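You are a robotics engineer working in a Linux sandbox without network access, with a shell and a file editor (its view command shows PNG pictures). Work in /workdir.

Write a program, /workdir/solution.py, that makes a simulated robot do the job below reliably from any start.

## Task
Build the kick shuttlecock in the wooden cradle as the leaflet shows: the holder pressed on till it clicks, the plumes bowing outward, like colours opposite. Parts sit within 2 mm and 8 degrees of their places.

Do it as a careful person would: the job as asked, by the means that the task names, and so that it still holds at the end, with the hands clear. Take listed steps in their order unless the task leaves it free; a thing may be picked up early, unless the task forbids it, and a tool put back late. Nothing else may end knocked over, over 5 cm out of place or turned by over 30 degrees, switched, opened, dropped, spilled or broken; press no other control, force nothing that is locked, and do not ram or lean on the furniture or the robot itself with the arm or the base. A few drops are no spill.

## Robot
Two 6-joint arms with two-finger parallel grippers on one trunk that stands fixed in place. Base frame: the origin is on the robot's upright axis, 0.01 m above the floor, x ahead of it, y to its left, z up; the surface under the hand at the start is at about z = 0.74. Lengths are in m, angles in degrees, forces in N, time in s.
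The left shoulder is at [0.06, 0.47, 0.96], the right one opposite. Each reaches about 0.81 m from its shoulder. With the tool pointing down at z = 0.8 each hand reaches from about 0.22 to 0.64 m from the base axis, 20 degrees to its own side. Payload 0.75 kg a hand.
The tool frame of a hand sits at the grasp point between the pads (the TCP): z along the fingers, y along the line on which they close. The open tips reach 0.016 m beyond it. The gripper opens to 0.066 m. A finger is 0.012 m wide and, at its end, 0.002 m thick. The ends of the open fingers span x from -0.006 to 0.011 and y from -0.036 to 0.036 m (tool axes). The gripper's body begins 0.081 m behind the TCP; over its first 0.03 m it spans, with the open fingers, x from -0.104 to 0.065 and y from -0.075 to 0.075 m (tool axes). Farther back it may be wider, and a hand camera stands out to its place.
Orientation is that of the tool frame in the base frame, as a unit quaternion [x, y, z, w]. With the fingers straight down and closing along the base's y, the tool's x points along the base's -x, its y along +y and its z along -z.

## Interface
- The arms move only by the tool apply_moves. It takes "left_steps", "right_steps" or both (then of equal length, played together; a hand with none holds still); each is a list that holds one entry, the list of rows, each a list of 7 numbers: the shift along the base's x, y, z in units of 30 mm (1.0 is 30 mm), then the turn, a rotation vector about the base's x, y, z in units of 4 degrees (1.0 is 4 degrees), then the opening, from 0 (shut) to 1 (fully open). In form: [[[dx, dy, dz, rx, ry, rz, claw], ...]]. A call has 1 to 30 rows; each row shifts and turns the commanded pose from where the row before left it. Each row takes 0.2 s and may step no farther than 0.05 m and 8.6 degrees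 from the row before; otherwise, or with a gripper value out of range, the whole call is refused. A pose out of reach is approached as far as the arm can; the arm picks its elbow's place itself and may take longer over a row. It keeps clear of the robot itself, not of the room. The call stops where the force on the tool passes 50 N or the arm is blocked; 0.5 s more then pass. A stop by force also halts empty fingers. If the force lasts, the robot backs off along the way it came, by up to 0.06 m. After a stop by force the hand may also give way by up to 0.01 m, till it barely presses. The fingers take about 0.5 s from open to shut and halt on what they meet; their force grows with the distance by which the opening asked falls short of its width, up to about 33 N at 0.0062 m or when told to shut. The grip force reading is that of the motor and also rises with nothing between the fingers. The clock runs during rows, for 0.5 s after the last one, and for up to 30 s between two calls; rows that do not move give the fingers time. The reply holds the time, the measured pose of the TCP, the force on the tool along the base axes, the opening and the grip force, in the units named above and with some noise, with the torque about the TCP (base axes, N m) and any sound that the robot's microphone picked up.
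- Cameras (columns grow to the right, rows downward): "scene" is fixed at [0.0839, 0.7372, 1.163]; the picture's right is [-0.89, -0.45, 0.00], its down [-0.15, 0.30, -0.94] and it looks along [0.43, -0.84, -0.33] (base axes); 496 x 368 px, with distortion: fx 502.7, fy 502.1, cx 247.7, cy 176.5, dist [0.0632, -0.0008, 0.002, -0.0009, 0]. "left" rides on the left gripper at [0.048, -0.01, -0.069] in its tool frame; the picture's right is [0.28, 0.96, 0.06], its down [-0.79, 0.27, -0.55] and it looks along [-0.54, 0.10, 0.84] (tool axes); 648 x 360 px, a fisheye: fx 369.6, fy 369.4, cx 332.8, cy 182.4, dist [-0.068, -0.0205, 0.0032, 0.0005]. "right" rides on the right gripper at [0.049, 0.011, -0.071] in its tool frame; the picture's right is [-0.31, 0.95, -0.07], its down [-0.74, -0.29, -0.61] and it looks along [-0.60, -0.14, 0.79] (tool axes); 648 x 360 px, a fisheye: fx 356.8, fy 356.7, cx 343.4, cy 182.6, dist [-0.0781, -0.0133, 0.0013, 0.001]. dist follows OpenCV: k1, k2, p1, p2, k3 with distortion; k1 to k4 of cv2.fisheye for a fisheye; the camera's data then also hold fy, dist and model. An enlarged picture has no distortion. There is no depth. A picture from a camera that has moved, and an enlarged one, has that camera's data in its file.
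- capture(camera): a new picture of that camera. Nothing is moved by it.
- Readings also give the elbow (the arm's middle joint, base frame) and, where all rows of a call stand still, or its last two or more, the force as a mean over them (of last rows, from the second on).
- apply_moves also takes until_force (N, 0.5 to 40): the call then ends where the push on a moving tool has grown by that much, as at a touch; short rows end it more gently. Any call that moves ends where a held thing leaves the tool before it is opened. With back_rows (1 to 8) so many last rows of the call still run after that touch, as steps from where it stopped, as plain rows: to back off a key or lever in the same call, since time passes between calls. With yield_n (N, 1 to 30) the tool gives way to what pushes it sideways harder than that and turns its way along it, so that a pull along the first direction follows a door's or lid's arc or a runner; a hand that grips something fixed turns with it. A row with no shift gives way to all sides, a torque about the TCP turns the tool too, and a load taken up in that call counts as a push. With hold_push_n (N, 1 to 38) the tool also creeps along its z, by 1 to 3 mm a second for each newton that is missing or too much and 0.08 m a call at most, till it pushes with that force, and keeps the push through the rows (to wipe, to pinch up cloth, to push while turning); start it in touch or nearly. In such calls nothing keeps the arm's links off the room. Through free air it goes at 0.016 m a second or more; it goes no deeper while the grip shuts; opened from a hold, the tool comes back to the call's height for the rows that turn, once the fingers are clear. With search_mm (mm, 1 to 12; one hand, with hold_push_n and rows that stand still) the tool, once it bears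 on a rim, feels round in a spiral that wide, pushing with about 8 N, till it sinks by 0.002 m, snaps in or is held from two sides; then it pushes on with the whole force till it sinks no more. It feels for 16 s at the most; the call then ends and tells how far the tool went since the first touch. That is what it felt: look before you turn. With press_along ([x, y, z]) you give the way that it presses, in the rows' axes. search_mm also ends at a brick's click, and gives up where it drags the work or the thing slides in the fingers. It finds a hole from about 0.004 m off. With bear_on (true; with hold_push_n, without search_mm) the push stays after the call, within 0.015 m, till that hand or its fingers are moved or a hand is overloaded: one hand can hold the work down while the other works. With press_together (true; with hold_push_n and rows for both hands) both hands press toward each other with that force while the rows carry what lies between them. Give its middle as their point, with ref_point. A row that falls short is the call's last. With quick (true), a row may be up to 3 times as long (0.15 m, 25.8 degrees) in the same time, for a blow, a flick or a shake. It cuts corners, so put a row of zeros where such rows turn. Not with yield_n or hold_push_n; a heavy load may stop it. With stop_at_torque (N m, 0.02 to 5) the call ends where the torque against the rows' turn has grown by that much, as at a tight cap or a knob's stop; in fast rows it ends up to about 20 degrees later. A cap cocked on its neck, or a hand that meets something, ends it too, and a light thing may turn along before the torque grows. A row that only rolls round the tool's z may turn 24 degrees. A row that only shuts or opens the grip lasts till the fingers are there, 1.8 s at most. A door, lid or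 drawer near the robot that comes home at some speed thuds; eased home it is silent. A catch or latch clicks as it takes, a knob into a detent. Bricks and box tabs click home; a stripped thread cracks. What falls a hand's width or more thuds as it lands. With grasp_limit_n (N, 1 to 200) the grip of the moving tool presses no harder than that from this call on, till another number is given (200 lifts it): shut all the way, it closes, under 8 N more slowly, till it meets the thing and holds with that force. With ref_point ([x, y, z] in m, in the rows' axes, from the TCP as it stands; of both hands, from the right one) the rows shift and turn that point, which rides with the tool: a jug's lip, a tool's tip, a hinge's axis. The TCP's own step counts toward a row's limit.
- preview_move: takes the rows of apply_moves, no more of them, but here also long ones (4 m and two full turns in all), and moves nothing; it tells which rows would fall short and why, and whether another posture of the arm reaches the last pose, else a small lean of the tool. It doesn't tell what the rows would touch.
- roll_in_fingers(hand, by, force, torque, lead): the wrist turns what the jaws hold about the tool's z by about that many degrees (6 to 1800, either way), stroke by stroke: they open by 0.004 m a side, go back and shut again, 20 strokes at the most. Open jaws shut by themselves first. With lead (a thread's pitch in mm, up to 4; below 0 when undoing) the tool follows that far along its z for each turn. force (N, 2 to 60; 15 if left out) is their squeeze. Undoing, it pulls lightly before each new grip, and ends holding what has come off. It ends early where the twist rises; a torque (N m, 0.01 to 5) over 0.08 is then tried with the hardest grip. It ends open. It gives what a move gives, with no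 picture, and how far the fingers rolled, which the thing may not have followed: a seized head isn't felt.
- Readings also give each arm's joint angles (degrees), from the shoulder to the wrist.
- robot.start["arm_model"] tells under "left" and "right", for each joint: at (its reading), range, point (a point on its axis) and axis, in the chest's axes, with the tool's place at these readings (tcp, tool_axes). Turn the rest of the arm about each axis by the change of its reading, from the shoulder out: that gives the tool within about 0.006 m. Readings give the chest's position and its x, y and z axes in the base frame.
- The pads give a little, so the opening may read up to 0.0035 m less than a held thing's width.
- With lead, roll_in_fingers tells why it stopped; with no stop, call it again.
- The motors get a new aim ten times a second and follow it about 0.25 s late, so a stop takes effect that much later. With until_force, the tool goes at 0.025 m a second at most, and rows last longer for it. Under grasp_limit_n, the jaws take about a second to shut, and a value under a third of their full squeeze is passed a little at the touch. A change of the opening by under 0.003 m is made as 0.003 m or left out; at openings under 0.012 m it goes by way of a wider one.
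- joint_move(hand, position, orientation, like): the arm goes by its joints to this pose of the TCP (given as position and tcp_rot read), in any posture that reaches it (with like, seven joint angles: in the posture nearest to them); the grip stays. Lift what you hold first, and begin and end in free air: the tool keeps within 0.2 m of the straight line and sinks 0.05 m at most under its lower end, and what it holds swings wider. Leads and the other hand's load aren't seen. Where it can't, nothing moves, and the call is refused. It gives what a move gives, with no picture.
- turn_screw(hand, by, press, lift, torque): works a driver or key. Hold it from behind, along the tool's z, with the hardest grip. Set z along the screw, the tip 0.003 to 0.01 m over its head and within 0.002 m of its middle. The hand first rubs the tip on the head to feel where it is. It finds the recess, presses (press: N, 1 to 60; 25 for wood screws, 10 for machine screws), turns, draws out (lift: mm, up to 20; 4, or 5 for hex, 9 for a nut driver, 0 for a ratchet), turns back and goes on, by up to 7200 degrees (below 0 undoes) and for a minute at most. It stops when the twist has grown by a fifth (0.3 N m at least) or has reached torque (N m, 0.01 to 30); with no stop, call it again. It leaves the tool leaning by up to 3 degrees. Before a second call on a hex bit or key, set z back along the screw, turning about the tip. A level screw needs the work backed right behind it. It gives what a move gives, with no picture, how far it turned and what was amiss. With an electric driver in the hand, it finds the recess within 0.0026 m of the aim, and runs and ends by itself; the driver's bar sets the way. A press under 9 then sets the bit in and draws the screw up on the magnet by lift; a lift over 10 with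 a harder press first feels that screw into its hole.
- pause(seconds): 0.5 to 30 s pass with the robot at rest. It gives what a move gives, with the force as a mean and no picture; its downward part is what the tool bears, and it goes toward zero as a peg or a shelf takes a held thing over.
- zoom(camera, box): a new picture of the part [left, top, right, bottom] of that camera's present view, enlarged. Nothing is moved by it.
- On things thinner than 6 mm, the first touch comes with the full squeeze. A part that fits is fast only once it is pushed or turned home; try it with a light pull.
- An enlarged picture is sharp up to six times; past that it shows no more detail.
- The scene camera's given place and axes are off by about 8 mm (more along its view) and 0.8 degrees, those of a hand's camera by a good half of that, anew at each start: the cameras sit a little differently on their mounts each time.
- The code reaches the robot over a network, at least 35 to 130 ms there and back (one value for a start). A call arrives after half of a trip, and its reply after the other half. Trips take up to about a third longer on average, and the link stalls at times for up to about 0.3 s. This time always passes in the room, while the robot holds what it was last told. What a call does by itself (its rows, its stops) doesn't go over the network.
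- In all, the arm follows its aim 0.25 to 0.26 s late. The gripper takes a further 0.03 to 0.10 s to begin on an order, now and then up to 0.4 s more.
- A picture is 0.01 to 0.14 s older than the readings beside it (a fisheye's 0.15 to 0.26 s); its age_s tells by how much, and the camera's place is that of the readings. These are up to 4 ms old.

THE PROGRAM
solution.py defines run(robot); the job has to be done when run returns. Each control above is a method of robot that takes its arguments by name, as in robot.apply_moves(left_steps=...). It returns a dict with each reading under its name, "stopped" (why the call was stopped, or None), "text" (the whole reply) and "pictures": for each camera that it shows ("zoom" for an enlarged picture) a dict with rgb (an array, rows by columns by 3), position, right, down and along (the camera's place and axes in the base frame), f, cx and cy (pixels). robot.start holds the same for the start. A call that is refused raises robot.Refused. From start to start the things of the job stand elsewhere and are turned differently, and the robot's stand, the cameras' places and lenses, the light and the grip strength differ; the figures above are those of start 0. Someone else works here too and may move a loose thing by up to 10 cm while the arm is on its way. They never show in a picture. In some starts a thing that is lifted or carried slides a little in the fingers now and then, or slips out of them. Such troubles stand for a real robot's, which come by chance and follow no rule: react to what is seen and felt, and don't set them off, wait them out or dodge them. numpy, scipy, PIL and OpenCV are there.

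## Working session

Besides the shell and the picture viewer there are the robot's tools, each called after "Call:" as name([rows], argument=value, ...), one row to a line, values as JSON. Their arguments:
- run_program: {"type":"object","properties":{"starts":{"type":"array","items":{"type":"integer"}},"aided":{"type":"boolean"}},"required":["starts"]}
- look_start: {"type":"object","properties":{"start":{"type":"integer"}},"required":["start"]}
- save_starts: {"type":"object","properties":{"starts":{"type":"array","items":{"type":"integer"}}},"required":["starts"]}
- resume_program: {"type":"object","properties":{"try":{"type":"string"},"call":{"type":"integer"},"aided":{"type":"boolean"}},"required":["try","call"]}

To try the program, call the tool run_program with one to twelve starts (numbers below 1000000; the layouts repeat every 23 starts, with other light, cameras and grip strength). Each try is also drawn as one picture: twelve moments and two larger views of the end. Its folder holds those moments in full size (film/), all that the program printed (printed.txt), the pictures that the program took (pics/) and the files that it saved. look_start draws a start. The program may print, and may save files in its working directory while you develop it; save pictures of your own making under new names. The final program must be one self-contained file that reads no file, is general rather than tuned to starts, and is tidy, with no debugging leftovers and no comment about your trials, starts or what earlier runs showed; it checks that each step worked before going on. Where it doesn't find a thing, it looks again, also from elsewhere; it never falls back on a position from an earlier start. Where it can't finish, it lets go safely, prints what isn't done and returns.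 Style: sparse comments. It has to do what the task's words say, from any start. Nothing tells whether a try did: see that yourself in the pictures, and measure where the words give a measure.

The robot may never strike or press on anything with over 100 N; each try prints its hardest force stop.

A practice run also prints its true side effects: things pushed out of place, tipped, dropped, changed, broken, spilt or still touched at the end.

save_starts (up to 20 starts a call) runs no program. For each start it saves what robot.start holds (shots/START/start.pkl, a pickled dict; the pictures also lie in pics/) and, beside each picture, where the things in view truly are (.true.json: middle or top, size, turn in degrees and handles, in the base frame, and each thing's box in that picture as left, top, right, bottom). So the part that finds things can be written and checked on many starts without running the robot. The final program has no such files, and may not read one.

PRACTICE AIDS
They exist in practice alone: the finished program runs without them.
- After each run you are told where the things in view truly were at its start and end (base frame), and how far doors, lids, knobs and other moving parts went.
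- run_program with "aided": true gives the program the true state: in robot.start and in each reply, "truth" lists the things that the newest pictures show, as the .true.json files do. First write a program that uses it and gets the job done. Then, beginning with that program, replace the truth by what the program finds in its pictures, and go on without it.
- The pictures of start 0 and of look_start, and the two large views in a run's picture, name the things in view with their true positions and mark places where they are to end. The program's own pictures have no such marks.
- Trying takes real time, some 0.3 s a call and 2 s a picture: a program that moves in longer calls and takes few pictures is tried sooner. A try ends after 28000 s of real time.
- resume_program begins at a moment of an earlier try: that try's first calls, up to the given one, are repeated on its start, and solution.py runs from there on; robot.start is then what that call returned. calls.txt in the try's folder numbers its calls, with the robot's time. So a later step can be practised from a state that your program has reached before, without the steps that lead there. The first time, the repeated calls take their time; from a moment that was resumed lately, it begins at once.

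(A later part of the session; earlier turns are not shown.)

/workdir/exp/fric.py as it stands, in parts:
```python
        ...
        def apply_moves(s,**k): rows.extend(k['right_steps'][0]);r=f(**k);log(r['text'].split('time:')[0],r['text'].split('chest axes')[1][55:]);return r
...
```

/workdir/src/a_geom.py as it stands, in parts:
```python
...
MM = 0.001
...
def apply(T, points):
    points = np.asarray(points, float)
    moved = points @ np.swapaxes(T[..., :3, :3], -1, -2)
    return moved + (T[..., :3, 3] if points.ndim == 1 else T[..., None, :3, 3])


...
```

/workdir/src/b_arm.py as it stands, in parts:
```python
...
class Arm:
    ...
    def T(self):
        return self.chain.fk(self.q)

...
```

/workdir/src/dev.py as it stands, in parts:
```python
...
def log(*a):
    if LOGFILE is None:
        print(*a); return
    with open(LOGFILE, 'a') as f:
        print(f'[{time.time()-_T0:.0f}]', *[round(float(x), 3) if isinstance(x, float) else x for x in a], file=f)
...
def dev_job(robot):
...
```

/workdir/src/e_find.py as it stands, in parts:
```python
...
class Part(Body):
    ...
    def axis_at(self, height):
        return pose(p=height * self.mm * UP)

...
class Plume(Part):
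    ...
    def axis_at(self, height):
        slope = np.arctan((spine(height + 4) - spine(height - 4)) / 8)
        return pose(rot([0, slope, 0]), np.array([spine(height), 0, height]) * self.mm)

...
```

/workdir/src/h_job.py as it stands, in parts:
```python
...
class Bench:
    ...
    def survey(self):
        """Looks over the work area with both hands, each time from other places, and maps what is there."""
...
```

View /tmp/m.png

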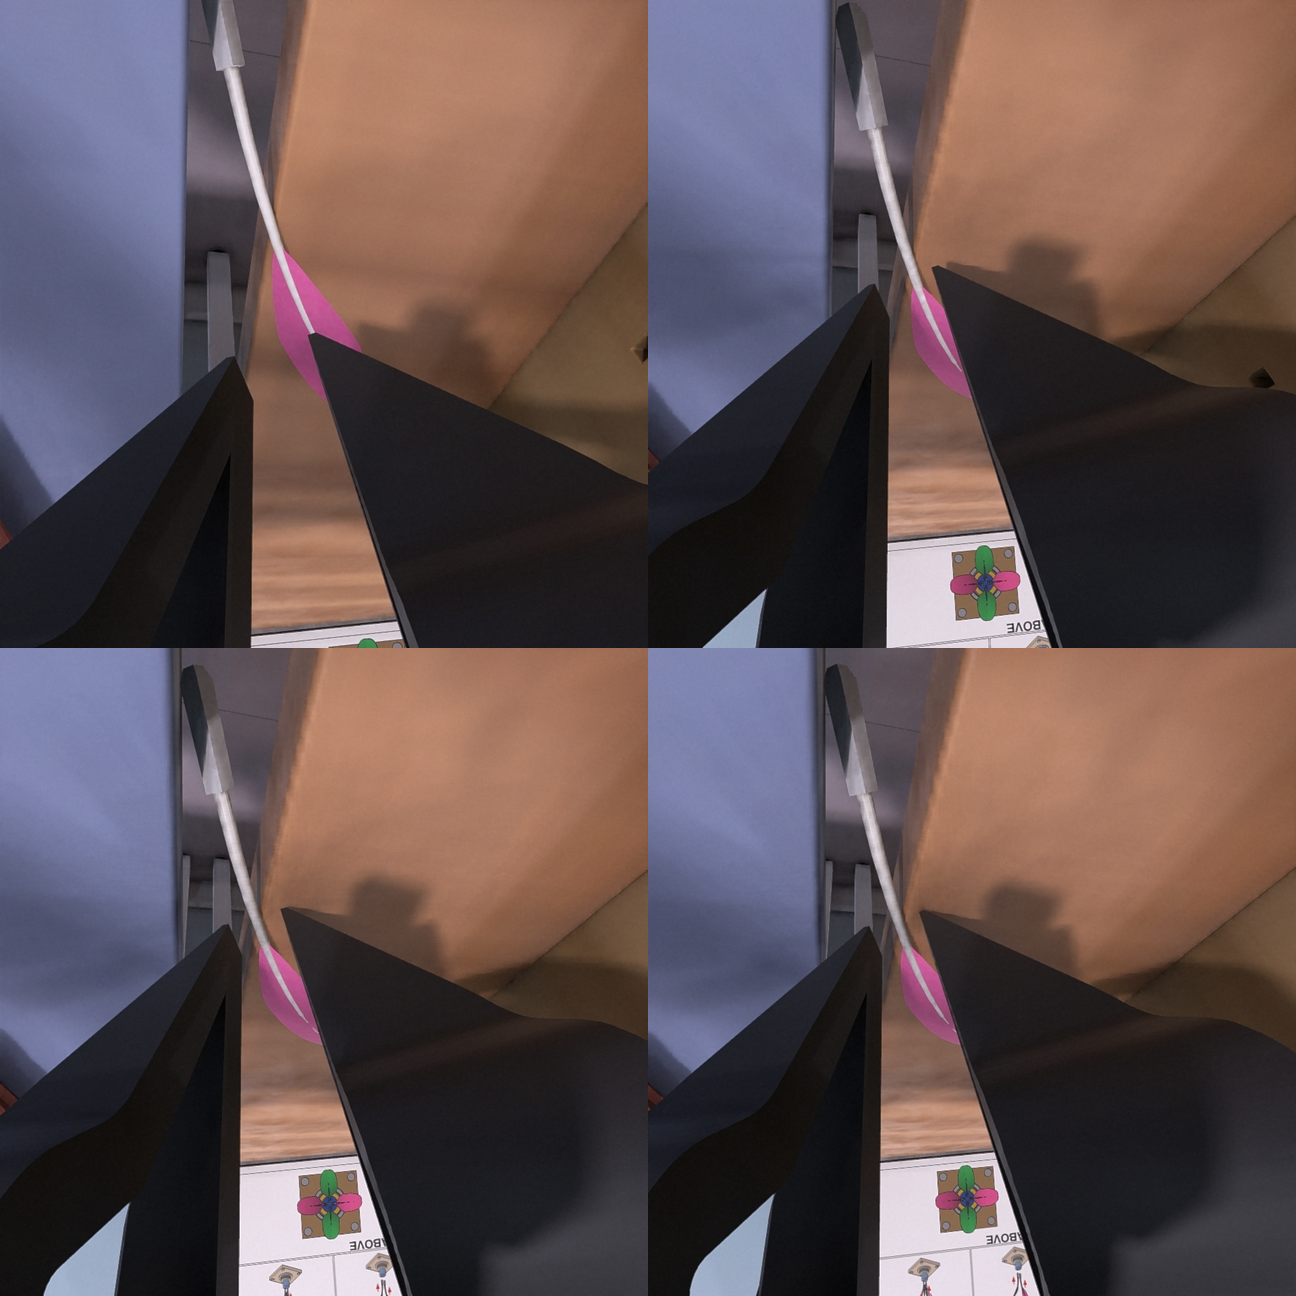

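```bash
cd /workdir && sed -n 378,418p runs/067_start123/calls.txt | tr '\n' ';'; echo; ls runs/067_start123/pics/*.png | sed -n 128,140p; cat runs/067_start123/pics/397_zoom.json; cat src/b_arm.py | sed -n 1,260p
```

```text
378 685.5 s apply_moves;379 685.6 s zoom;380 687.4 s apply_moves;381 687.5 s zoom;382 691.9 s apply_moves;383 691.9 s zoom;384 697.3 s apply_moves;385 697.4 s zoom;386 703.6 s apply_moves;387 703.6 s zoom;388 708.3 s apply_moves;389 709.9 s apply_moves;390 714.9 s apply_moves;391 714.9 s zoom;392 717.7 s apply_moves;393 717.8 s zoom;394 723.4 s apply_moves;395 723.5 s zoom;396 726.5 s apply_moves;397 726.5 s zoom;398 731.5 s apply_moves;399 731.6 s zoom;400 735.6 s apply_moves;401 735.7 s zoom;402 740.7 s apply_moves;403 740.7 s zoom;404 744.3 s apply_moves;405 744.4 s zoom;406 746.2 s apply_moves;407 746.2 s zoom;408 750.7 s apply_moves;409 750.7 s zoom;410 756.1 s apply_moves;411 756.2 s zoom;412 762.4 s apply_moves;413 762.5 s zoom;414 797.0 s apply_moves;415 802.6 s apply_moves;416 802.7 s zoom;417 806.1 s apply_moves;418 806.2 s zoom;
runs/067_start123/pics/375_zoom.png
runs/067_start123/pics/377_zoom.png
runs/067_start123/pics/378_zoom.png
runs/067_start123/pics/382_zoom.png
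runs/067_start123/pics/383_zoom.png
runs/067_start123/pics/390_zoom.png
runs/067_start123/pics/392_zoom.png
runs/067_start123/pics/394_zoom.png
runs/067_start123/pics/397_zoom.png
runs/067_start123/pics/405_zoom.png
runs/067_start123/pics/407_zoom.png
runs/067_start123/pics/409_zoom.png
runs/067_start123/pics/411_zoom.png
{"position": [0.4078, -0.1131, 0.8155], "right": [-0.0979, 0.9895, 0.1065], "down": [0.6098, -0.0249, 0.7922], "along": [0.7866, 0.1426, -0.6009], "f": 349.7, "cx": 264.2, "cy": 328.4, "age_s": 0.23}

# ---------------------------------------------------------------- arms and their cameras

OPEN = 0.066
MOVE_NOISE = np.repeat([0.33 * MM, 0.15 * DEG], 3)
STIFFNESS = np.array([200, 235, 290, 43, 56, 10])
# Bend of each joint for each metre that the upper arm and forearm reach out, and for a level hand.
SAG = np.array([(0, 0, 0), (2.5, 2.1, 0.31), (0, 1.45, 0.1), (0, 0, 0.55), (0, 0, 0.42), (0, 0, 0)]) * DEG


class View:
    """An undistorted picture; T is the camera's pose (x right, y down, z along the view)."""

    def __init__(self, picture, arm, q):
        self.rgb, self.f = picture['rgb'], picture['f']
        self.centre = np.array([picture['cx'], picture['cy']])
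        self.size = np.array(self.rgb.shape[1::-1])
        self.shift = np.zeros(3)
        self.number = new_picture()  # dev
        self.side = arm.side
        self.joints = {arm.side: q, arm.other.side: arm.other.q}
        self.gaps = {a.side: a.gap for a in (arm, arm.other)}
        self.locate(arm)

    def locate(self, arm):
        self.tools = {a.side: a.chain.fk(self.joints[a.side]) for a in (arm, arm.other)}
        self.T, self.white = self.tools[arm.side] @ arm.mount, arm.white

    @property
    @lru_cache(8)
    def image(self):
        return cv2.GaussianBlur(self.rgb / np.float32(self.white), (0, 0), 0.6)

    @cached_property
    def clear(self):
        """1 where the picture shows the room, 0 where a hand is in the way."""
        uv = np.transpose(grid(*(np.arange(3.5, n, 8) for n in self.size)))
        hidden = self.behind_hands(self.T[:3, 3] + self.ray(uv)).reshape(len(np.arange(3.5, self.size[0], 8)), -1).T
        return cv2.resize(cv2.erode(np.uint8(~hidden), None), tuple(self.size))

    def project(self, points):
        local = (np.asarray(points) - self.T[:3, 3] - self.shift) @ self.T[:3, :3]
        return self.f * local[..., :2] / np.maximum(local[..., 2:], 1e-4) + self.centre

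    def ray(self, uv):
        xy = (np.asarray(uv) - self.centre) / self.f
        return unit(np.concatenate([xy, np.ones_like(xy[..., :1])], axis=-1)) @ self.T[:3, :3].T

    def behind_hands(self, points):
        hidden = np.zeros(len(points), bool)
        for side, T in self.tools.items():
            crossed = hand_shape(self.gaps[side]).crossed(apply(inv(T), points), apply(inv(T), self.T[:3, 3]), 0.6 * MM)
            hidden |= crossed[:, :FINGER_PIECES if side == self.side else None].any(1)
        return hidden


class Arm:
    """One arm: its calibration, its last readings and the pose it was last told."""

    def __init__(self, robot, side):
        self.robot, self.side, self.other = robot, side, None
        self.nominal = Chain(robot.start, side)
        self.lens = robot.start['pictures'][side]
        self.given_mount = inv(self.nominal.tool) @ self.picture_pose(self.lens)
        self.correct(np.zeros(18))
        self.white = np.full(3, 210.0)
        self.opening, self.clicked, self.failures = OPEN, False, []
        self.read(robot.start)
        self.anchor(0)

    def correct(self, error):
        """Sets the errors of the joints' zeros, of the arm's base and of the camera's mount."""
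        self.error = error
        self.chain = Chain(self.robot.start, self.side, error[:6], error[6:12])
        self.mount = nudged(self.given_mount, error[12:])

    @staticmethod
    def picture_pose(picture):
        axes = np.transpose([picture['right'], picture['down'], picture['along']])
        return pose(rot(rotvec(axes)), picture['position'])

    def read(self, reply):
        T = pose(Rotation.from_quat(reply[self.side + '_tcp_rot']).as_matrix(), reply[self.side + '_position'])
        q = np.radians(reply[self.side + '_joint angles'])[Chain.USED]
        weight = np.repeat([20.0, 1.0], 3)
        J = self.nominal.jacobian(q) * weight[:, None]
        self.q = q + np.linalg.solve(J.T @ J + np.eye(6), J.T @ (weight * between(self.nominal.fk(q), T)))
        self.gap = reply[self.side + '_finger_gap']
        self.wrench = np.r_[reply[self.side + '_contact_force'], reply[self.side + '_torque']]
        self.clicked |= 'snap' in str(reply.get('heard'))

    @property
    def T(self):
        return self.chain.fk(self.q)

    def sag(self, q):
        """How far the arm's own weight bends each joint."""
        shoulder, elbow, wrist = self.nominal.links(q)
        levers = SAG @ [elbow - shoulder, wrist - elbow, self.nominal.fk(q)[:3, 2]]
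        return dot(np.cross(UP, levers), self.nominal.jacobian(q)[3:].T)

    def slack(self, q):
        """Half of each joint's dead band, which grows with its load."""
        out = norm((self.nominal.links(q)[2] - self.nominal.shoulder)[:2])
        return np.array([0.28, 0.25 + 1.7 * out ** 2, 0.42, 0.12, 0.09, 0.26]) * DEG

    @property
    def aim(self):
        return self.nominal.refine(self.command, self.q)

    @property
    def lead(self):
        """How far each joint's aim is ahead of it."""
        return self.aim + self.sag(self.q) - self.q

    def anchor(self, lead):
        """Works out the commanded pose, which the robot does not tell."""
        self.command = self.nominal.fk(self.q - self.sag(self.q) + lead)
        self.forget_bands()

    def jitter(self, shifts, turns):
        """The joints' covariance after so many shifts and turns of the commanded pose."""
        noise = inv(self.nominal.jacobian(self.q)) * MOVE_NOISE
        return noise * np.repeat([shifts, turns], 3) @ noise.T

    def forget_bands(self):
        slack, middle = self.slack(self.q), self.jitter(9, 2) + np.eye(6) * (0.1 * DEG) ** 2
        self.band = np.outer([-1, 1], slack)
        self.doubt = np.tile(middle, (2, 2)) + np.kron(2 * np.eye(2) - 1, np.diag(slack / 4) ** 2)

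    def play(self, poses, free=True, **options):
        """Sends the commanded pose through these poses, one row each; a free move tells about the dead bands."""
        before, aim, command = self.q, self.aim, self.command
        for first in range(0, len(poses), 30):
            rows, told = [], self.command
            for T in poses[first:first + 30]:
                step = between(told, T)
                step = np.r_[step[:3].round(4), (step[3:] / DEG).round(1) * DEG]
                told = nudged(told, step)
                rows.append(np.r_[step[:3] / 0.03, step[3:] / (4 * DEG), self.opening / OPEN].tolist())
            reply = self.robot.apply_moves(**{self.side + '_steps': [rows]}, **options)
            self.read(reply)
            self.command = told
            note(reply, self)  # dev
            short = 'out of reach' in reply['text']
            if short:
                self.ease_off()
            if short or reply['stopped'] or np.abs(self.lead).max() > 12 * DEG:
                self.anchor(-self.wrench @ self.nominal.jacobian(self.q) / STIFFNESS * [0.5, 1, 1, 0, 0, 0])
                raise Trouble(f'the {self.side} arm was stopped: {reply["stopped"] or "out of reach"}')
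        record(self, before, aim, len(poses))  # dev
        if free:
            self.learn_bands(self.q - before, self.aim - aim, norm(between(command, self.command)[3:]) > 0.05 * DEG)

    def ease_off(self):
        """Steps up and away from the edge of the arm's reach, where even a move along that edge would fall short."""
        for x, y in (1, 0), (-1, 0), (0, 1), (0, -1), (0, 0):
            rows = {self.side + '_steps': [[[0.2 * x, 0.2 * y, 0.2, 0, 0, 0, self.opening / OPEN]] * 2]}
            if 'fall short' not in self.robot.preview_move(**rows)['text']:
                return self.read(self.robot.apply_moves(**rows))

    def learn_bands(self, moved, told, turned):
        """Kalman step: a joint that has just moved rests at the edge of its dead band."""
        if np.abs(moved).max() > 10 * DEG:
            self.forget_bands()
        self.doubt = self.doubt + np.tile(self.jitter(0.4, 2 * turned), (2, 2)) + np.eye(12) * (0.03 * DEG) ** 2
        lead = self.lead
        surprise = np.where(moved < 0, lead - self.band[0], self.band[1] - lead) - 0.3 * DEG
        way = np.sign(moved) * (np.abs(moved) > np.maximum(surprise, 0.09 * DEG)) * (moved * told > 0)
        side, joint = np.nonzero([(way < 0) | (way == 0) & (lead < self.band[0]), (way > 0) | (way == 0) & (lead > self.band[1])])
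        k = 6 * side + joint
        overshoot = np.minimum(0.08 * DEG + 0.03 * abs(moved), 0.5 * DEG)
        gain = self.doubt[:, k] @ inv(self.doubt[np.ix_(k, k)] + (self.jitter(1, 0) + np.diag(overshoot ** 2))[np.ix_(joint, joint)])
        band = self.band + (gain @ (lead[joint] - self.band[side, joint])).reshape(2, 6)
        self.doubt = self.doubt - gain @ self.doubt[k]
        bias = 0.15 * band.mean(0)
        self.command, self.band = self.nominal.fk(self.aim - bias), band - bias

    def swing(self, goal):
        """Goes straight to these joint positions."""
        aim = goal - self.sag(goal) + np.clip((goal - self.q) / DEG, -1, 1) * self.slack(goal)
        fine = self.nominal.fk(np.linspace(self.aim, aim, 200))
        steps = between(fine[:-1], fine[1:])
        length = np.r_[0, np.cumsum(np.maximum(norm(steps[:, :3]) / 0.028, norm(steps[:, 3:]) / (4.5 * DEG)))]
        marks = np.linspace(0, length[-1], int(length[-1]) + 2)[1:-1]
        self.play(list(fine[np.searchsorted(length, marks)]) + [fine[-1]] * 3)

    def glide(self, goal):
        """A straight move in which each joint is told to lead by its dead band."""
        step = between(self.T, goal)
        count = int(max(norm(step[:3]) / (4 * MM), norm(step[3:]) / (2 * DEG))) + 1
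        path = [self.q]
        for T in nudged(self.T, np.outer(np.r_[1:count + 1, count] / count, step)):
            path.append(self.chain.refine(T, path[-1]))
        if np.abs(np.diff(path, axis=0)).max() > 20 * DEG:
            raise Trouble(f'a straight way is out of the {self.side} arm\'s reach')
        need = path[-1] - self.q
        lead = np.select([need < -0.1 * DEG, need > 0.1 * DEG], self.band, self.lead)
        self.play([self.nominal.fk(q - self.sag(q) + lead) for q in path])
        log('  glide off', self.side, step[:3] / MM, between(goal, self.T)[:3] / MM) if norm(between(goal, self.T)[:3]) > 7 * MM else 0  # dev

    def creep(self, point, miss, within):
        """A small move of a point of the tool: the pure shift with the least expected error."""
        rng = np.random.default_rng(0)
        J = self.chain.jacobian(self.q)
        effect = J[:3] - skew(self.T[:3, :3] @ point) @ J[3:]
        told = inv(self.nominal.jacobian(self.aim))[:, :3]
        luck = rng.multivariate_normal(np.zeros(12), self.doubt, 16, check_valid='ignore').reshape(-1, 2, 6)
        luck += rng.normal(0, MOVE_NOISE[:3], (16, 1, 3)) @ told.T
        room = self.band - self.lead + np.r_[luck, -luck]
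        best = np.zeros((1, 3))
        for spread in np.geomspace(norm(miss) + 4 * MM, 0.15 * MM, 5):
            shifts = np.r_[best, np.resize(best, (600, 3)) + rng.normal(0, spread, (600, 3))].round(4)
            shifts = shifts[norm(shifts) > 0.6 * MM]
            change = (shifts @ told.T)[:, None]
            errors = ((change - np.clip(change, room[:, 0], room[:, 1])) @ effect.T - miss) / within
            cost = np.sum(errors.var(1) + 4 * errors.mean(1) ** 2, axis=1)
            best = shifts[np.argsort(cost)[:20]]
        self.play([shifted(self.command, best[0])] * 2)

    def settle(self, goal, point, within, tries):
        """Brings a point of the tool to where the goal pose has it, within a tolerance on each axis; false if it is held off."""
        for attempt in range(tries + 1):
            miss = apply(goal, point) - apply(self.T, point)
            if attempt == tries or attempt and (norm(miss) > 10 * MM or norm(self.wrench[:3]) > 18):
                break
            if norm(miss) > 9 * MM or norm(between(self.T, goal)[3:]) > 2.5 * DEG:
                self.glide(goal)
            elif norm(miss / within) > 1:
                self.creep(point, miss, within)
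            else:
                break
        return norm(miss) < 10 * MM

    def grip(self, opening, force=200):
        if abs(opening - self.opening) > MM or not opening:
            self.opening = opening
            self.play([self.command] * 3, grasp_limit_n=force)

    def press(self, point, force, shift):
        """Pushes down at a point of the tool by winding up the soft joints; shift is how the work should give way."""
        J = self.chain.jacobian(self.q)
        bend = (J[:3] - skew(self.T[:3, :3] @ point) @ J[3:]).T @ (-force * UP) / STIFFNESS + inv(J)[:, :3] @ (shift * [1, 1, 0.6])
        lead, rows = self.lead, int(force / 4) + 2
        poses = list(self.nominal.fk(np.linspace(self.aim, self.aim + bend, 2 * rows)))
        self.play(poses + poses[-1:] * 2, free=False)
        log('  pressed', force, self.wrench[:3], self.T[:3, 3] / MM, shift / MM)  # dev
        poses = list(self.nominal.fk(np.linspace(self.aim, self.q - self.sag(self.q) + lead, rows)))
        self.play(poses + poses[-1:], free=False)

    def zoom(self, direction, half_angle):
        """Enlarged picture round a direction given in the camera's axes."""
        lens = self.lens
        theta = np.arccos(unit(direction)[2])
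        radius = theta * (1 + np.polyval(np.r_[lens['dist'][::-1], 0], theta ** 2))
        middle = unit(direction[:2]) * radius * lens['f'] + [lens['cx'], lens['cy']]
        size = lens['rgb'].shape[1::-1]
        half = max(half_angle * lens['f'], 30)
        middle = np.clip(middle, 0, size)
```

```bash
cd /workdir && grep -n "class Plume" -A95 src/e_find.py src/c_shape.py src/d_fit.py | cut -d- -f3- | head -130; grep -n "def hand_shape" -B12 -A25 src/*.py | cut -d- -f3-
```

```text
src/e_find.py:214:class Plume(Part):
    """Pinched by its plug, its shaft or the faces of its vane."""
    width, grips, skews = 2.8, (11, 29, 44, 52, 93, 107, 120), (0, 15, -15, 30, -30, 45, -45)
    entry = 14

    def __init__(self, vane):
        super().__init__(vane + ' plume', plume_shape(vane), 'white', 25, (0, 0))
        self.vane = vane

    @property
    def sockets(self):
        return pose(SOCKETS[:, :3, :3], (SOCKETS[:, :3, 3] - self.entry * UP) * self.mm)

    def axis_at(self, height):
        slope = np.arctan((spine(height + 4) - spine(height - 4)) / 8)
        return pose(rot([0, slope, 0]), np.array([spine(height), 0, height]) * self.mm)

    def awkwardness(self, height, yaw, lean):
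        on_shaft = abs(height - 29) / 100 + (height > 50) + np.exp((abs(np.cos(lean)) - 0.75) / 0.1) + 2.5 * (yaw - self.settled(yaw)) ** 2
        on_vane = height / 80 + 11 * np.cos(yaw) ** 2
        return np.where(height < 58, on_shaft, on_vane)

    def settled(self, yaw):
        return yaw - wrap(yaw, np.pi / 2)

    def fills(self, gap):
        return super().fills(gap) or self.pivot[2] > 55 * self.mm

    def outcomes(self):
        return pose(rot(np.radians([(0, 4, 0), (3, 4, 0), (-3, 4, 0), (0, 0, 0)])))

    def patterns(self, x, y):
        for angle in np.arange(0, 180, 10) * DEG:
            along, across = abs(x * np.cos(angle) + y * np.sin(angle)), abs(y * np.cos(angle) - x * np.sin(angle))
            yield (along < 22 * MM) & (across < 1.3 * MM), (along < 22 * MM) & (abs(across - 6 * MM) < 2 * MM)

    def promise(self, views, places):
        """How much of the vane's colour lies at the right distance from each place."""
        round_it = np.concatenate([circle(r, z, sides=120) for r in (65, 80) for z in range(-16, 21, 4)]) * MM
        return np.clip([evidence(views, self.vane, place + round_it).max() for place in places], 0.02, 0.4)

    def guesses(self, views, place, floor, fallen):
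        """The pose that puts shaft and vane on their colours, by a random search."""
        rng = np.random.default_rng(0)
        shaft = np.array([(spine(z), 0, z) for z in (2, 8, 15, 25, 35, 45, 54, 62)]) * MM * self.scale
        vane = np.array([(spine(z), y, z) for z, w in ((72, 4), (88, 9), (108, 9), (120, 4)) for y in (-w, w)])
        vane = vane * MM * self.scale
        R = Rotation.from_euler('ZYZ', rng.uniform((0, 50, 0), (360, 120, 360), (20000, 3)), degrees=True).as_matrix()
        places = place + rng.normal(0, MM, (20000, 3)) + R[:, :, 2] * rng.normal(0, 8 * MM, (20000, 1))
        for blur in np.repeat([0.008, 0.005, 0.002], 3):
            T = self.marked_at(R, places)
            score = np.sqrt(evidence(views, 'white', apply(T, shaft), blur)).mean(1) ** 3
            score *= 0.02 + np.sqrt(evidence(views, self.vane, apply(T, vane), blur)).mean(1)
            best = np.repeat(np.argsort(-score)[:100], 20)
            R = R[best] @ rot(rng.normal(0, [5 * blur, 5 * blur, 50 * blur], (2000, 3)))
            places = places[best] + rng.normal(0, 0.15 * blur, (2000, 3)) + R[:, :, 2] * rng.normal(0, 2 * MM, (2000, 1))
        return T[best[:1]]
            for z, half in ((57.5, 1.8), (70, 7.6), (85, 13), (100, 13), (114.6, 12.5), (126.2, 6.8))]
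    return Shape([('white', np.r_[square(2.4, 0), square(4.2, 2), square(4.2, 20)])]
                 + [('white', np.r_[a, b]) for a, b in zip(shaft, shaft[1:])]
                 + [(colour, np.r_[a, b]) for a, b in zip(vane, vane[1:])])


def disc_shape(colour, radius, height):
    return Shape([(colour, lathe((radius, 0), (radius, height)))],
                 [(colour, circle(4, height), 1), (colour, circle(4, 0), -1)], round=True)


@lru_cache(64)
src/c_shape.py:96:def hand_shape(gap, stroke=0):
    """A hand in its tool frame; with a stroke, all the room that its fingers take as they shut by so much."""
    levels = [(15.2, (-1.5, 8.6), (-0.15, 1.35)), (-27.5, (-17.6, 17), (4.35, 21.5)),
              (-42, (-24, 29), (5.8, 25)), (-52, (-27, 27), (6.8, 26)), (-79, (-19, 19), (7, 26))]
    levels = [box(xs, np.array([gap - stroke, gap]) / MM / 2 + ys, [z]) for z, xs, ys in levels]
    fingers = [np.r_[a, b] * [1, side, 1] for side in (1, -1) for a, b in zip(levels, levels[1:])]
    body = [box((-25, 25), (-76, 76), (-101, -77)), box((-42, 32), (-32, 32), (-200, -101)),
            box((20, 65), (-26, 26), (-93, -74)),
            np.r_[box([-42], (-22, 22), (-134, -86)), box([-104], (-22, 22), (-136, -96)), box([-118], (-22, 22), [-123])]]
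    return Shape([('black', corners) for corners in fingers + body], spacing=6)


FINGER_PIECES = 8
PINCH = np.array([3.5, 0, 12]) * MM
FLOOR, PIN_TOP = 12, 25.5
SOCKETS = turn('z', np.arange(4) * np.pi / 2) @ pose(p=(5.85, 0, 25.9))
FOOT = Shape([('black', lathe((19, 0), (19, 8), (18, 9))), ('black', lathe((3.5, 9), (3.5, 24.5), (2.5, PIN_TOP)))], round=True)
HOLDER = Shape([('blue', lathe((11.94, 0), (11.94, 25.9)))],
               [('blue', apply(T, square(4.9, 0)), 1) for T in SOCKETS] + [('blue', circle(3.8, 0), -1)])
CRADLE = Shape([('wood', np.r_[square(89.3, 0), square(89.3, 11), square(87.3, 12)]), ('steel', lathe((25.8, 12), (25.8, 15)))]
               + [('steel', np.r_[circle(6, 12, x, y, 16), circle(4.5, 15.4, x, y, 16)]) for x, y, _ in square(71.4, 0)],
               [('steel', circle(19.55, 15), 1)])
```

```bash
cd /workdir && grep "zoom" runs/067_start123/calls.txt | sed -n '129,135p'; sed -n 335,362p runs/067_start123/calls.txt | tr '\n' ';'; echo; cat src/dev.py; cat build.sh; ls exp
```

```text
345 614.5 s zoom
351 632.1 s zoom
353 635.2 s zoom
355 636.9 s zoom
358 639.0 s zoom
365 656.2 s zoom
367 659.0 s zoom
335 606.6 s apply_moves;336 606.6 s zoom;337 606.7 s zoom;338 607.9 s apply_moves;339 607.9 s zoom;340 608.0 s zoom;341 609.7 s apply_moves;342 611.1 s apply_moves;343 614.4 s apply_moves;344 614.5 s zoom;345 614.5 s zoom;346 616.9 s apply_moves;347 620.8 s apply_moves;348 626.7 s apply_moves;349 628.3 s apply_moves;350 632.1 s apply_moves;351 632.1 s zoom;352 635.2 s apply_moves;353 635.2 s zoom;354 636.9 s apply_moves;355 636.9 s zoom;356 637.9 s apply_moves;357 638.9 s apply_moves;358 639.0 s zoom;359 639.8 s apply_moves;360 641.0 s apply_moves;361 644.6 s apply_moves;362 649.4 s apply_moves;


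import pickle, time, io
np.set_printoptions(suppress=True, linewidth=220, precision=2)
_T0 = time.time()
LOGFILE = 'log.txt'
def log(*a):
    if LOGFILE is None:
        print(*a); return
    with open(LOGFILE, 'a') as f:
        print(f'[{time.time()-_T0:.0f}]', *[round(float(x), 3) if isinstance(x, float) else x for x in a], file=f)
def pack(v):
    d = {k: x for k, x in v.__dict__.items() if not k.startswith('_') and k not in ('image', 'clear')}
    d['rgb'] = cv2.imencode('.png', v.rgb)[1]
    return d
def unpack(d):
    v = View.__new__(View); v.__dict__.update(d); v.rgb = cv2.imdecode(d['rgb'], 1); v.shift = np.zeros(3)
    return v

def overlay(view, outlines, crop=None, size=480):
    os_ = [o for o in outlines if o.view is view]
    P = [(view.project(w), t / o.weight.clip(1e-9)) for o in os_ for w, m, t in [o.pull(0.2 * MM)]]
    lo, span = np.zeros(2), float(view.size.max())
    if crop and P:
        a = np.concatenate([p for p, _ in P]); span = np.ptp(a, axis=0).max() * crop + 8; lo = (a.min(0) + a.max(0)) / 2 - span / 2
    k = size / span
    im = cv2.warpAffine(view.rgb, np.array([[k, 0, -lo[0] * k], [0, k, -lo[1] * k]]), (size, size), flags=cv2.INTER_CUBIC)
    im = np.uint8(255 * (im / 255) ** 0.8)
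    for p, t in P:
        for q, w in zip((p - lo) * k, t):
            cv2.circle(im, tuple(int(x) for x in (q * 16).clip(-1e6, 1e6)), 14, (0, 255, 255) if w > .5 else (255, 0, 0), -1, cv2.LINE_AA, 4)
    return im

def restore(b, W):
    for a in b.arms.values(): a.correct(W['err'][a.side]); a.white = W['white'][a.side]
    for p, T in zip(b.parts, W['T']): p.T, p.scale = T, W['scale']
    b.decoys = [Body(b.washer.shape, T, W['scale']) for T in W['decoys']]
    b.table, b.room, b.marks, b.edges = W['table'], W['room'], W['marks'], W.get('edges')
    b.cradle.T = b.cradle.T @ turn('z', -np.round(np.arctan2(b.cradle.T[1, 0], b.cradle.T[0, 0]) / (np.pi / 2)) * np.pi / 2)

MD = np.repeat([MM, DEG], 3)
def note(reply, arm):
    if reply['stopped'] or reply.get('heard'): log('  NOTE', reply['time'], reply['stopped'], reply.get('heard'))

LIMIT = 4200
DEV = dict(cache=False)
def where_raised():
    import traceback, sys
    return '>'.join(f.name for f in traceback.extract_tb(sys.exc_info()[2])[1:])
class Counting:
    def __init__(self, robot): self._r, self.n = robot, 0; self.start = robot.start; self.Refused = robot.Refused
    def __getattr__(self, k):
        def call(**kw):
            t = time.time(); r = getattr(self._r, k)(**kw); self.n += 1; self.last = r
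            with open('times.txt', 'a') as f: print(self.n, k, round(t - _T0, 1), round(time.time() - t, 1), r.get('time'), round(time.process_time(), 1), file=f)
            if time.time() - _T0 > LIMIT: raise KeyError('dev time limit')
            return r
        return call

def checkpoint(job, label):
    robot = job.arms['left'].robot
    if not isinstance(robot, Counting): return
    idx = {id(p): i for i, p in enumerate(job.parts)}
    S = dict(n=robot.n, start=robot.start, table=job.table, edges=job.edges, room=job.room, marks=job.marks, decoys=[(d.T, d.scale) for d in job.decoys],
             parts=[dict(T=p.T, scale=p.scale, hand=p.hand, seat=p.seat, aims=p.aims) for p in job.parts],
             arms={s: {k: getattr(a, k) for k in ('error', 'white', 'clicked', 'opening', 'command', 'band', 'doubt', 'q', 'gap', 'wrench')} for s, a in job.arms.items()})
    pickle.dump(S, open(f'ck{robot.n}.pkl', 'wb')); log('CHECKPOINT', robot.n, label)

def load_checkpoint(path, robot):
    S = pickle.load(open(path, 'rb')); robot.start, robot.n = S['start'], S['n']; job = Job(robot)
    job.table, job.room, job.marks, job.edges = S['table'], S['room'], S['marks'], S.get('edges')
    if job.edges is None and S['parts'][0]['T'] is not None:
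        C = S['parts'][0]['T']; job.edges = np.array([(*-C[:2, k], C[:2, k] @ C[:2, 3] - 0.22) for k in (0, 1)])
    job.decoys = [Body(job.washer.shape, *d) for d in S['decoys']]
    for p, d in zip(job.parts, S['parts']): p.__dict__.update(d)
    for s, d in S['arms'].items(): job.arms[s].__dict__.update(d); job.arms[s].correct(d['error'])
    return job

def keep_views(job, views):
    keep_views.n = getattr(keep_views, 'n', 0) + 1
    pickle.dump([pack(v) for v in views], open(f'views{keep_views.n}.pkl', 'wb')); checkpoint(job, f'survey {keep_views.n} of {len(views)} views')

def dev_job(robot):
    import os
    cache = DEV['cache']
    robot = Counting(robot)
    n = int(os.getcwd().split('start')[-1].split('_')[0])
    if robot.start['time'] > 0: snap.job = load_checkpoint(open('/workdir/resume.txt').read().strip(), robot)
    else: snap.job = cached(robot, Job) if cache and os.path.exists(f'/workdir/sv/w{n}.pkl') else Job(robot)
    DEV['known'] = snap.job.marks is not None and not any(p.hand for p in snap.job.parts)
    return snap.job

def new_picture():
    new_picture.n = getattr(new_picture, 'n', -1) + 1
    if hasattr(snap, 'job'): snap.before = [p.T for p in snap.job.parts]
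    return new_picture.n

def record(arm, before, aim, rows):
    import sys
    with open('moves.pkl', 'ab') as f:
        pickle.dump(dict(side=arm.side, q0=before, q=arm.q, aim0=aim, aim=arm.aim, band=arm.band, doubt=np.diag(arm.doubt), sag=arm.sag(arm.q), rows=rows,
                         wrench=arm.wrench, kind=sys._getframe(2).f_code.co_name, n=arm.robot.n), f)

def snap(label, views, doubts=None, wobble=0):
    if doubts:
        keep = {p: (p.T, p.match, p.seen) for p in doubts}
        fit({p: FIXED for p in doubts}, views, 3 * MM, snap.job.known(), wobble)
        for p in doubts: p.T, p.match, p.seen = keep[p]
    snap.n = getattr(snap, 'n', 0) + 1
    if LOGFILE == 'log.txt':
        pickle.dump(dict(views=[{k: x for k, x in v.__dict__.items() if k not in ('image', 'clear', 'rgb')} for v in views], before=snap.before,
                         parts=[dict(T=p.T, hand=p.hand, seat=p.seat) for p in snap.job.parts]), open(f's{snap.n:03d}.pkl', 'wb'))
    im = np.hstack([overlay(v, fit.outlines, 1.25, 400) for v in views[-3:]])
    cv2.putText(im, f'{snap.n} {label}', (4, 392), 0, .5, (255, 255, 0))
    cv2.imwrite(f's{snap.n:03d}.jpg', im[..., ::-1]); return f'#{snap.n}'

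def cached(robot, cls):
    import os
    n = int(os.getcwd().split('start')[-1]); b = cls(robot); restore(b, pickle.load(open(f'/workdir/sv/w{n}.pkl', 'rb')))
    return b
#!/bin/bash
# ./build.sh [exp.py]  dev build;  ./build.sh final
if [ "$1" = final ]; then cat src/[a-z]_*.py | grep -v '# dev$' | sed -E 's/^  (.*)  # dedent$/\1/' > solution.py; else cat src/[a-z]_*.py src/dev.py $@ > solution.py; fi
python -m py_compile solution.py
brisk.py
e1.py
e2.py
e3.py
e4.py
e5.py
e6.py
far_plume.py
fric.py
r26.py
servo.py
survey.py
upto_holder.py
```

```bash
cd /workdir && cat > solution.py <<'E'
def show(r,l):
    print(l,r['time'],r['right_position'],r['right_tcp_rot'],r['right_contact_force'],r['right_finger_gap'],r['right_gripper_force'],r.get('stopped'),r.get('heard'))
def run(robot):
    r=robot.pause(seconds=0.5);show(r,'start')
    r=robot.apply_moves(right_steps=[[[0]*7]*3],grasp_limit_n=25);show(r,'shut')
    robot.capture(camera='right')
    r=robot.pause(seconds=0.5);show(r,'pause')
    r=robot.apply_moves(right_steps=[[[0]*7]*3],grasp_limit_n=25);show(r,'shut again')
    robot.capture(camera='right')
    r=robot.apply_moves(right_steps=[[[0,0,0.13,0,0,0,0]]*9],grasp_limit_n=25);show(r,'lift')
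    robot.capture(camera='right')
E
```

```text
(no output)
```

Call:
resume_program(try="067_start123", call=358)

```text
start 123: the program ran to its end; ended at 646 s after 8 calls; force stops 1, the hardest at 50 N; side effects: kick feather on the floor; picture: runs/069_start123/film.png
truly, at the start (base frame, m): rubber foot middle [0.406, 0.32, 0.759], turned 67.0 degrees; steel washer middle [0.428, 0.228, 0.765], turned -50.0 degrees; red disc middle [0.494, 0.254, 0.766], turned 96.0 degrees; yellow disc middle [0.36, 0.202, 0.766], turned 117.0 degrees; pink plume middle [0.484, -0.082, 0.739], turned 75.0 degrees; green plume middle [0.322, -0.048, 0.749], turned 177.0 degrees; pink plume middle [0.631, 0.135, 0.751], turned 129.0 degrees; green plume middle [0.59, 0.089, 0.751], turned -77.0 degrees; feather holder middle [0.319, 0.086, 0.759], turned -37.0 degrees; feather block middle [0.508, 0.007, 0.776], turned -91.0 degrees; peg board middle [0.432, 0.23, 0.758], turned -69.0 degrees; tension disc middle [0.61, 0.373, 0.765], turned 126.0 degrees; folded red t-shirt middle [0.593, -0.279, 0.777], turned -90.0 degrees; folded red t-shirt middle [0.596, -0.275, 0.756], turned -93.0 degrees; tension disc middle [0.645, 0.323, 0.765], turned 126.0 degrees; brass pillar middle [0.664, 0.412, 0.769], turned 126.0 degrees
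truly, at the end (base frame, m): rubber foot middle [0.5, 0.122, 0.771], turned 173.0 degrees; steel washer middle [0.5, 0.123, 0.769], turned 31.0 degrees; red disc middle [0.5, 0.122, 0.771], turned 96.0 degrees; yellow disc middle [0.5, 0.123, 0.774], turned 87.0 degrees; pink plume middle [0.59, -0.135, 0.013], turned 152.0 degrees; green plume middle [0.322, -0.048, 0.749], turned 177.0 degrees; pink plume middle [0.497, 0.154, 0.849], turned 89.0 degrees; green plume middle [0.59, 0.089, 0.751], turned -77.0 degrees; feather holder middle [0.5, 0.122, 0.789], turned -91.0 degrees; feather block middle [0.508, 0.007, 0.776], turned -91.0 degrees; folded red t-shirt middle [0.593, -0.279, 0.777], turned -90.0 degrees; folded red t-shirt middle [0.596, -0.275, 0.756], turned -93.0 degrees; peg board middle [0.433, 0.231, 0.758], turned -69.0 degrees; tension disc middle [0.61, 0.373, 0.765], turned 126.0 degrees; brass pillar middle [0.664, 0.412, 0.769], turned 126.0 degrees
start 640.0 [0.4731, -0.1014, 0.7642] [-0.175, 0.977, 0.027, 0.116] [0.6, 0.9, -0.7] 0.0133 0.1 None None
shut 640.8 [0.4768, -0.1037, 0.7664] [-0.176, 0.977, 0.027, 0.12] [3.1, 2.6, 1.0] 0.0054 0.0 stopped in row 1 (right hand): the force on the tool passed its limit at 50 N (the readings are from after the stop); the commanded pose is now the measured one None
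pause 641.9 [0.4767, -0.1036, 0.7664] [-0.176, 0.977, 0.027, 0.12] [3.0, 2.0, 0.0] 0.0054 0.0 None thud
shut again 643.3 [0.475, -0.1043, 0.766] [-0.174, 0.978, 0.026, 0.115] [-2.6, -2.8, 0.2] 0.0 20.3 None None
lift 645.7 [0.4725, -0.1068, 0.7879] [-0.171, 0.979, 0.019, 0.105] [-0.4, -0.3, -3.7] 0.0 20.2 None None
```

```bash
cd /workdir && ./build.sh final; ls runs/069_start123/pics | tail -12; python3 - <<'E'
from PIL import Image
import glob
fs=sorted(glob.glob('runs/069_start123/pics/*right.png'))[-3:]
print(fs)
im=Image.open(fs[0]).resize((1296,720),Image.LANCZOS)
im.save('/tmp/m.png')
E
grep -n "squeeze" src/*.py | head; grep -n "def table_edges" -A32 src/f_room.py; grep -n "def overhang" -A6 src/f_room.py
```

```text
398_zoom.json
398_zoom.png
401_right.json
401_right.png
404_right.json
404_right.png
406_right.json
406_right.png
['runs/069_start123/pics/401_right.png', 'runs/069_start123/pics/404_right.png', 'runs/069_start123/pics/406_right.png']
src/e_find.py:61:    width, grips, skews, squeeze = 0, (), (0,), 200
src/e_find.py:181:    width, grips, squeeze, squash = 7, (18.5,), 2, 0.8 * MM
src/e_find.py:189:    squeeze = 10
src/h_job.py:263:        arm.grip(0, part.squeeze)
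99:def table_edges(views, middle):
100-    """Lines (outward normal and offset) round the stretch that has the colour of the table near this point of it."""
101-    points = middle + np.stack(np.mgrid[-40:41, -70:71, :1], axis=-1)[:, :, 0] * 0.01
102-    tint = unit(sum(cv2.remap(v.image * v.clear[..., None], np.float32(v.project(points)), None, cv2.INTER_LINEAR) for v in views))
103-    usual = np.median(tint[norm(points - middle) < 0.2], axis=0)
104-    patches = ndimage.label(ndimage.binary_opening(norm(tint - usual) < norm(unit((1, 1, 1)) - usual) / 2))[0]
105-    return ConvexHull(points[patches == np.bincount(patches[patches > 0]).argmax(), :2]).equations
106-
107-
108-def overhang(edges, points):
109-    """How far points are beyond the table's edges; less than 0 over the table."""
110-    return np.max(points[..., :2] @ edges[:, :2].T + edges[:, 2], axis=-1)
111-
112-
113-def room_points(heights, table, marks):
114-    """Points on the tops and walls of a height map, and columns under the marks on tall things."""
115-    foot = ndimage.minimum_filter(heights, 3)
116-    levels = HEIGHTS[2:, None, None]
117-    k, i, j = np.nonzero((levels < heights + MM) & (levels > foot - MM))
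118-    low = np.c_[AREA[0] + CELL * np.c_[i, j], table + levels.ravel()[k]]
119-    tall = marks[marks[:, 2] > table + 0.07]
120-    tall = tall[(norm(tall[:, None] - tall) < 0.04).sum(1) > 3]
121-    columns = [(x, y, z) for x, y, top in tall for z in np.arange(top + 0.02, table, -0.01)]
122-    return thinned(np.r_[low, np.reshape(columns, (-1, 3))], 2.5 * MM)
108:def overhang(edges, points):
109-    """How far points are beyond the table's edges; less than 0 over the table."""
110-    return np.max(points[..., :2] @ edges[:, :2].T + edges[:, 2], axis=-1)
111-
112-
113-def room_points(heights, table, marks):
114-    """Points on the tops and walls of a height map, and columns under the marks on tall things."""
```

View /tmp/m.png

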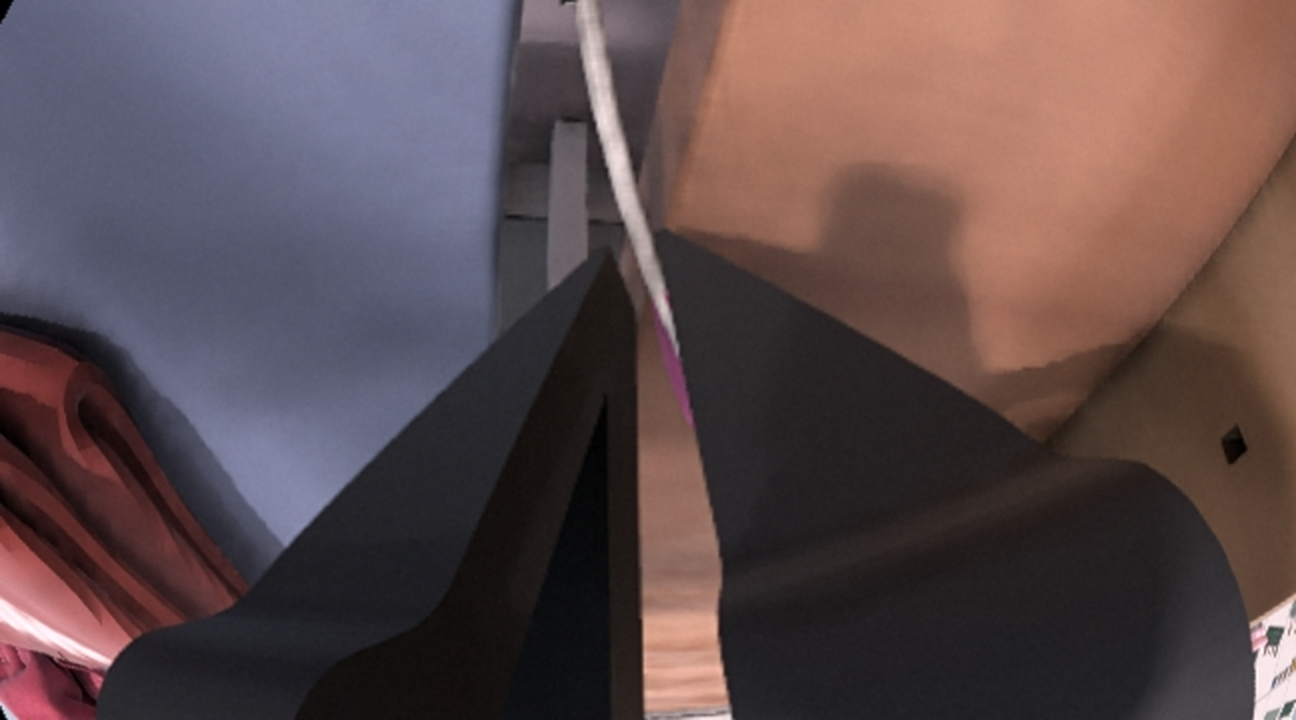

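```bash
cd /workdir && cat > exp/look_only.py <<'E'


def run(robot):
    job = dev_job(robot)
    job.survey()
    for p in job.plumes:
        log(p.name, p.T[:3, 3], p.T[2, :3], np.array([apply(p.T, p.axis_at(h)[:3, 3])[2] - job.table for h in p.grips]) / MM)
E
./build.sh exp/look_only.py
```

```text
(no output)
```

Call:
resume_program(try="067_start123", call=0)

```text
refused: call: 1 to 840 in that try
```

Call:
run_program(starts=[123], aided=true)

```text
start 123: the program ran to its end; ended at 115 s after 54 calls; force stops 0; side effects: none; picture: runs/070_start123/film.png
truly, at the start (base frame, m): rubber foot middle [0.406, 0.32, 0.759], turned 67.0 degrees; steel washer middle [0.428, 0.228, 0.765], turned -50.0 degrees; red disc middle [0.494, 0.254, 0.766], turned 96.0 degrees; yellow disc middle [0.36, 0.202, 0.766], turned 117.0 degrees; pink plume middle [0.484, -0.082, 0.739], turned 75.0 degrees; green plume middle [0.322, -0.048, 0.749], turned 177.0 degrees; pink plume middle [0.631, 0.135, 0.751], turned 129.0 degrees; green plume middle [0.59, 0.089, 0.751], turned -77.0 degrees; feather holder middle [0.319, 0.086, 0.759], turned -37.0 degrees; feather block middle [0.508, 0.007, 0.776], turned -91.0 degrees; peg board middle [0.432, 0.23, 0.758], turned -69.0 degrees; tension disc middle [0.61, 0.373, 0.765], turned 126.0 degrees; folded red t-shirt middle [0.593, -0.279, 0.777], turned -90.0 degrees; folded red t-shirt middle [0.596, -0.275, 0.756], turned -93.0 degrees; tension disc middle [0.645, 0.323, 0.765], turned 126.0 degrees; brass pillar middle [0.664, 0.412, 0.769], turned 126.0 degrees
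truly, at the end (base frame, m): rubber foot middle [0.406, 0.32, 0.759], turned 67.0 degrees; steel washer middle [0.428, 0.228, 0.765], turned -50.0 degrees; red disc middle [0.494, 0.254, 0.766], turned 96.0 degrees; yellow disc middle [0.36, 0.202, 0.766], turned 117.0 degrees; pink plume middle [0.484, -0.082, 0.739], turned 75.0 degrees; green plume middle [0.322, -0.048, 0.749], turned 177.0 degrees; pink plume middle [0.631, 0.135, 0.751], turned 129.0 degrees; green plume middle [0.59, 0.089, 0.751], turned -77.0 degrees; feather holder middle [0.319, 0.086, 0.759], turned -37.0 degrees; feather block middle [0.508, 0.007, 0.776], turned -91.0 degrees; peg board middle [0.432, 0.23, 0.758], turned -69.0 degrees; folded red t-shirt middle [0.593, -0.279, 0.777], turned -90.0 degrees; tension disc middle [0.61, 0.373, 0.765], turned 126.0 degrees; folded red t-shirt middle [0.596, -0.275, 0.756], turned -93.0 degrees; brass pillar middle [0.664, 0.412, 0.769], turned 126.0 degrees
```

```bash
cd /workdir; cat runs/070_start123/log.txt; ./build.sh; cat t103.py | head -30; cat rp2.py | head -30
```

```text
[104] left [ 0.91  0.14 -0.13 -4.85  0.8   0.17 -0.16 -2.79 -0.62  0.29  0.05 -0.09 -1.57  2.86  0.05 -0.3   0.02 -0.03] [206. 198. 207.]
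[104] right [ 0.72  0.2  -0.06 -1.47 -1.22 -2.75  0.16  2.79  0.62 -0.22 -0.05  0.07 -0.53  1.6   3.92 -0.22  0.16 -0.09] [219. 211. 222.]
[104] calib 479 0.658 [0.42 0.36 0.4  0.59 0.51 0.6 ]
[108] cradle [0.75]
[111] rubber foot [0.84]
[114] feather holder [0.78]
[116] red disc [0.87]
[119] yellow disc [0.87]
[133] pink plume [0.79 0.62 0.41 0.41 0.31 0.29 0.18 0.17 0.13 0.08 0.08 0.08 0.06 0.05 0.04]
[139] green plume [0.85 0.75 0.22]
[143] steel washer [0.88 0.83 0.83 0.14 0.14]
[154] CHECKPOINT 54 survey 1 of 26 views
[154] pink plume [ 0.43 -0.11  0.73] [-0.77  0.48  0.42] [-12.23  -4.83   0.26   2.6    7.74   7.31   4.95]
[154] pink plume [0.6  0.08 0.75] [-0.47  0.86  0.18] [ 4.46  7.66  9.68 10.52 10.72  9.47  7.11]
[154] green plume [0.64 0.13 0.75] [-0.45  0.88  0.18] [ 4.41  7.59  9.61 10.47 10.91  9.79  7.62]
[154] green plume [ 0.35 -0.11  0.74] [-0.49  0.84  0.23] [ 1.74  5.74  8.38  9.55 11.14 10.29  8.24]
from rp2 import *
d='runs/064_start110'
for ck in 487, 610, 726:
    job=load_checkpoint(f'{d}/ck{ck}.pkl', types.SimpleNamespace())
    part=max(job.due(),key=lambda p:p.T[0,3]); rng=job.rng
    skin=thinned(job.skin(part),8*MM)
    for arm in job.arms.values():
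        t=time.time(); sp=job.space(arm,part)
        h,heading,lean,tilt=rng.uniform((70,0,-60*DEG,-30*DEG),(115,2*np.pi,60*DEG,30*DEG),(3000,4)).T
        T=pose(p=apply(part.T,np.c_[spine(h),0*h,h]*part.mm))@turn('z',heading)@turn('y',np.pi+lean)@turn('x',tilt)@pose(p=-PINCH-4*MM*UP)
        c=sp.cost(T,0.04,0.022)
        k=c.argmin(); print(ck,arm.side,(c<40).sum(),c[k].round(1),h[k].round(),T[k,:3,2],arm.chain.ik(T[k])/DEG, 'h<100:',c[h<100].min().round(1),'h<90:',c[h<90].min().round(1),round(time.time()-t))
        if c[k]<40:
          for ang in 90,120,150,180,210:
            pull=0.07*np.array([np.cos(ang*DEG),np.sin(ang*DEG),0]); i=np.argsort(c)[:60]
            e=np.maximum(c[i],sp.cost(shifted(T[i],pull),0.04,0.022))
            T0=part.T; part.T=shifted(T0,pull); after=job.easiest_pick(part); part.T=T0
            print('    ',ang,e.min().round(1),'shove',sp.shove(skin,(skin+pull)[None])/MM,'pick after',round(after[0],1),flush=True)
print(arm.chain.range/DEG)
import re, glob, sys, types, solution as S
from solution import *
S.LOGFILE='/dev/null'
def moments(d, pattern):
    """(job, views, log line, state) for each logged fit that matches."""
    L=open(d+'/log.txt').read().split('\n'); pics=sorted(glob.glob(d+'/pics/*zoom.png'), key=lambda f:int(f.split('/')[-1].split('_')[0]))
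    job=None
    for i,l in enumerate(L):
        m=re.search(r'CHECKPOINT (\d+)',l)
        if m: job=load_checkpoint(f'{d}/ck{m.group(1)}.pkl', types.SimpleNamespace())
        m=re.search(pattern+r'.*#(\d+)',l)
        if m:
            s=pickle.load(open(f'{d}/s{int(m.groups()[-1]):03d}.pkl','rb'))
            for p,x in zip(job.parts,s['parts']): p.__dict__.update(x)
            views=[]
            for x in s['views']:
                v=View.__new__(View); v.__dict__.update(x); v.rgb=cv2.imread(pics[v.number])[...,::-1].copy(); assert tuple(v.size)==v.rgb.shape[1::-1]; views.append(v)
            for a in job.arms.values(): a.q=views[-1].joints[a.side]; a.gap=views[-1].gaps[a.side]
            S.snap.job=job
            yield job,views,l,s
```

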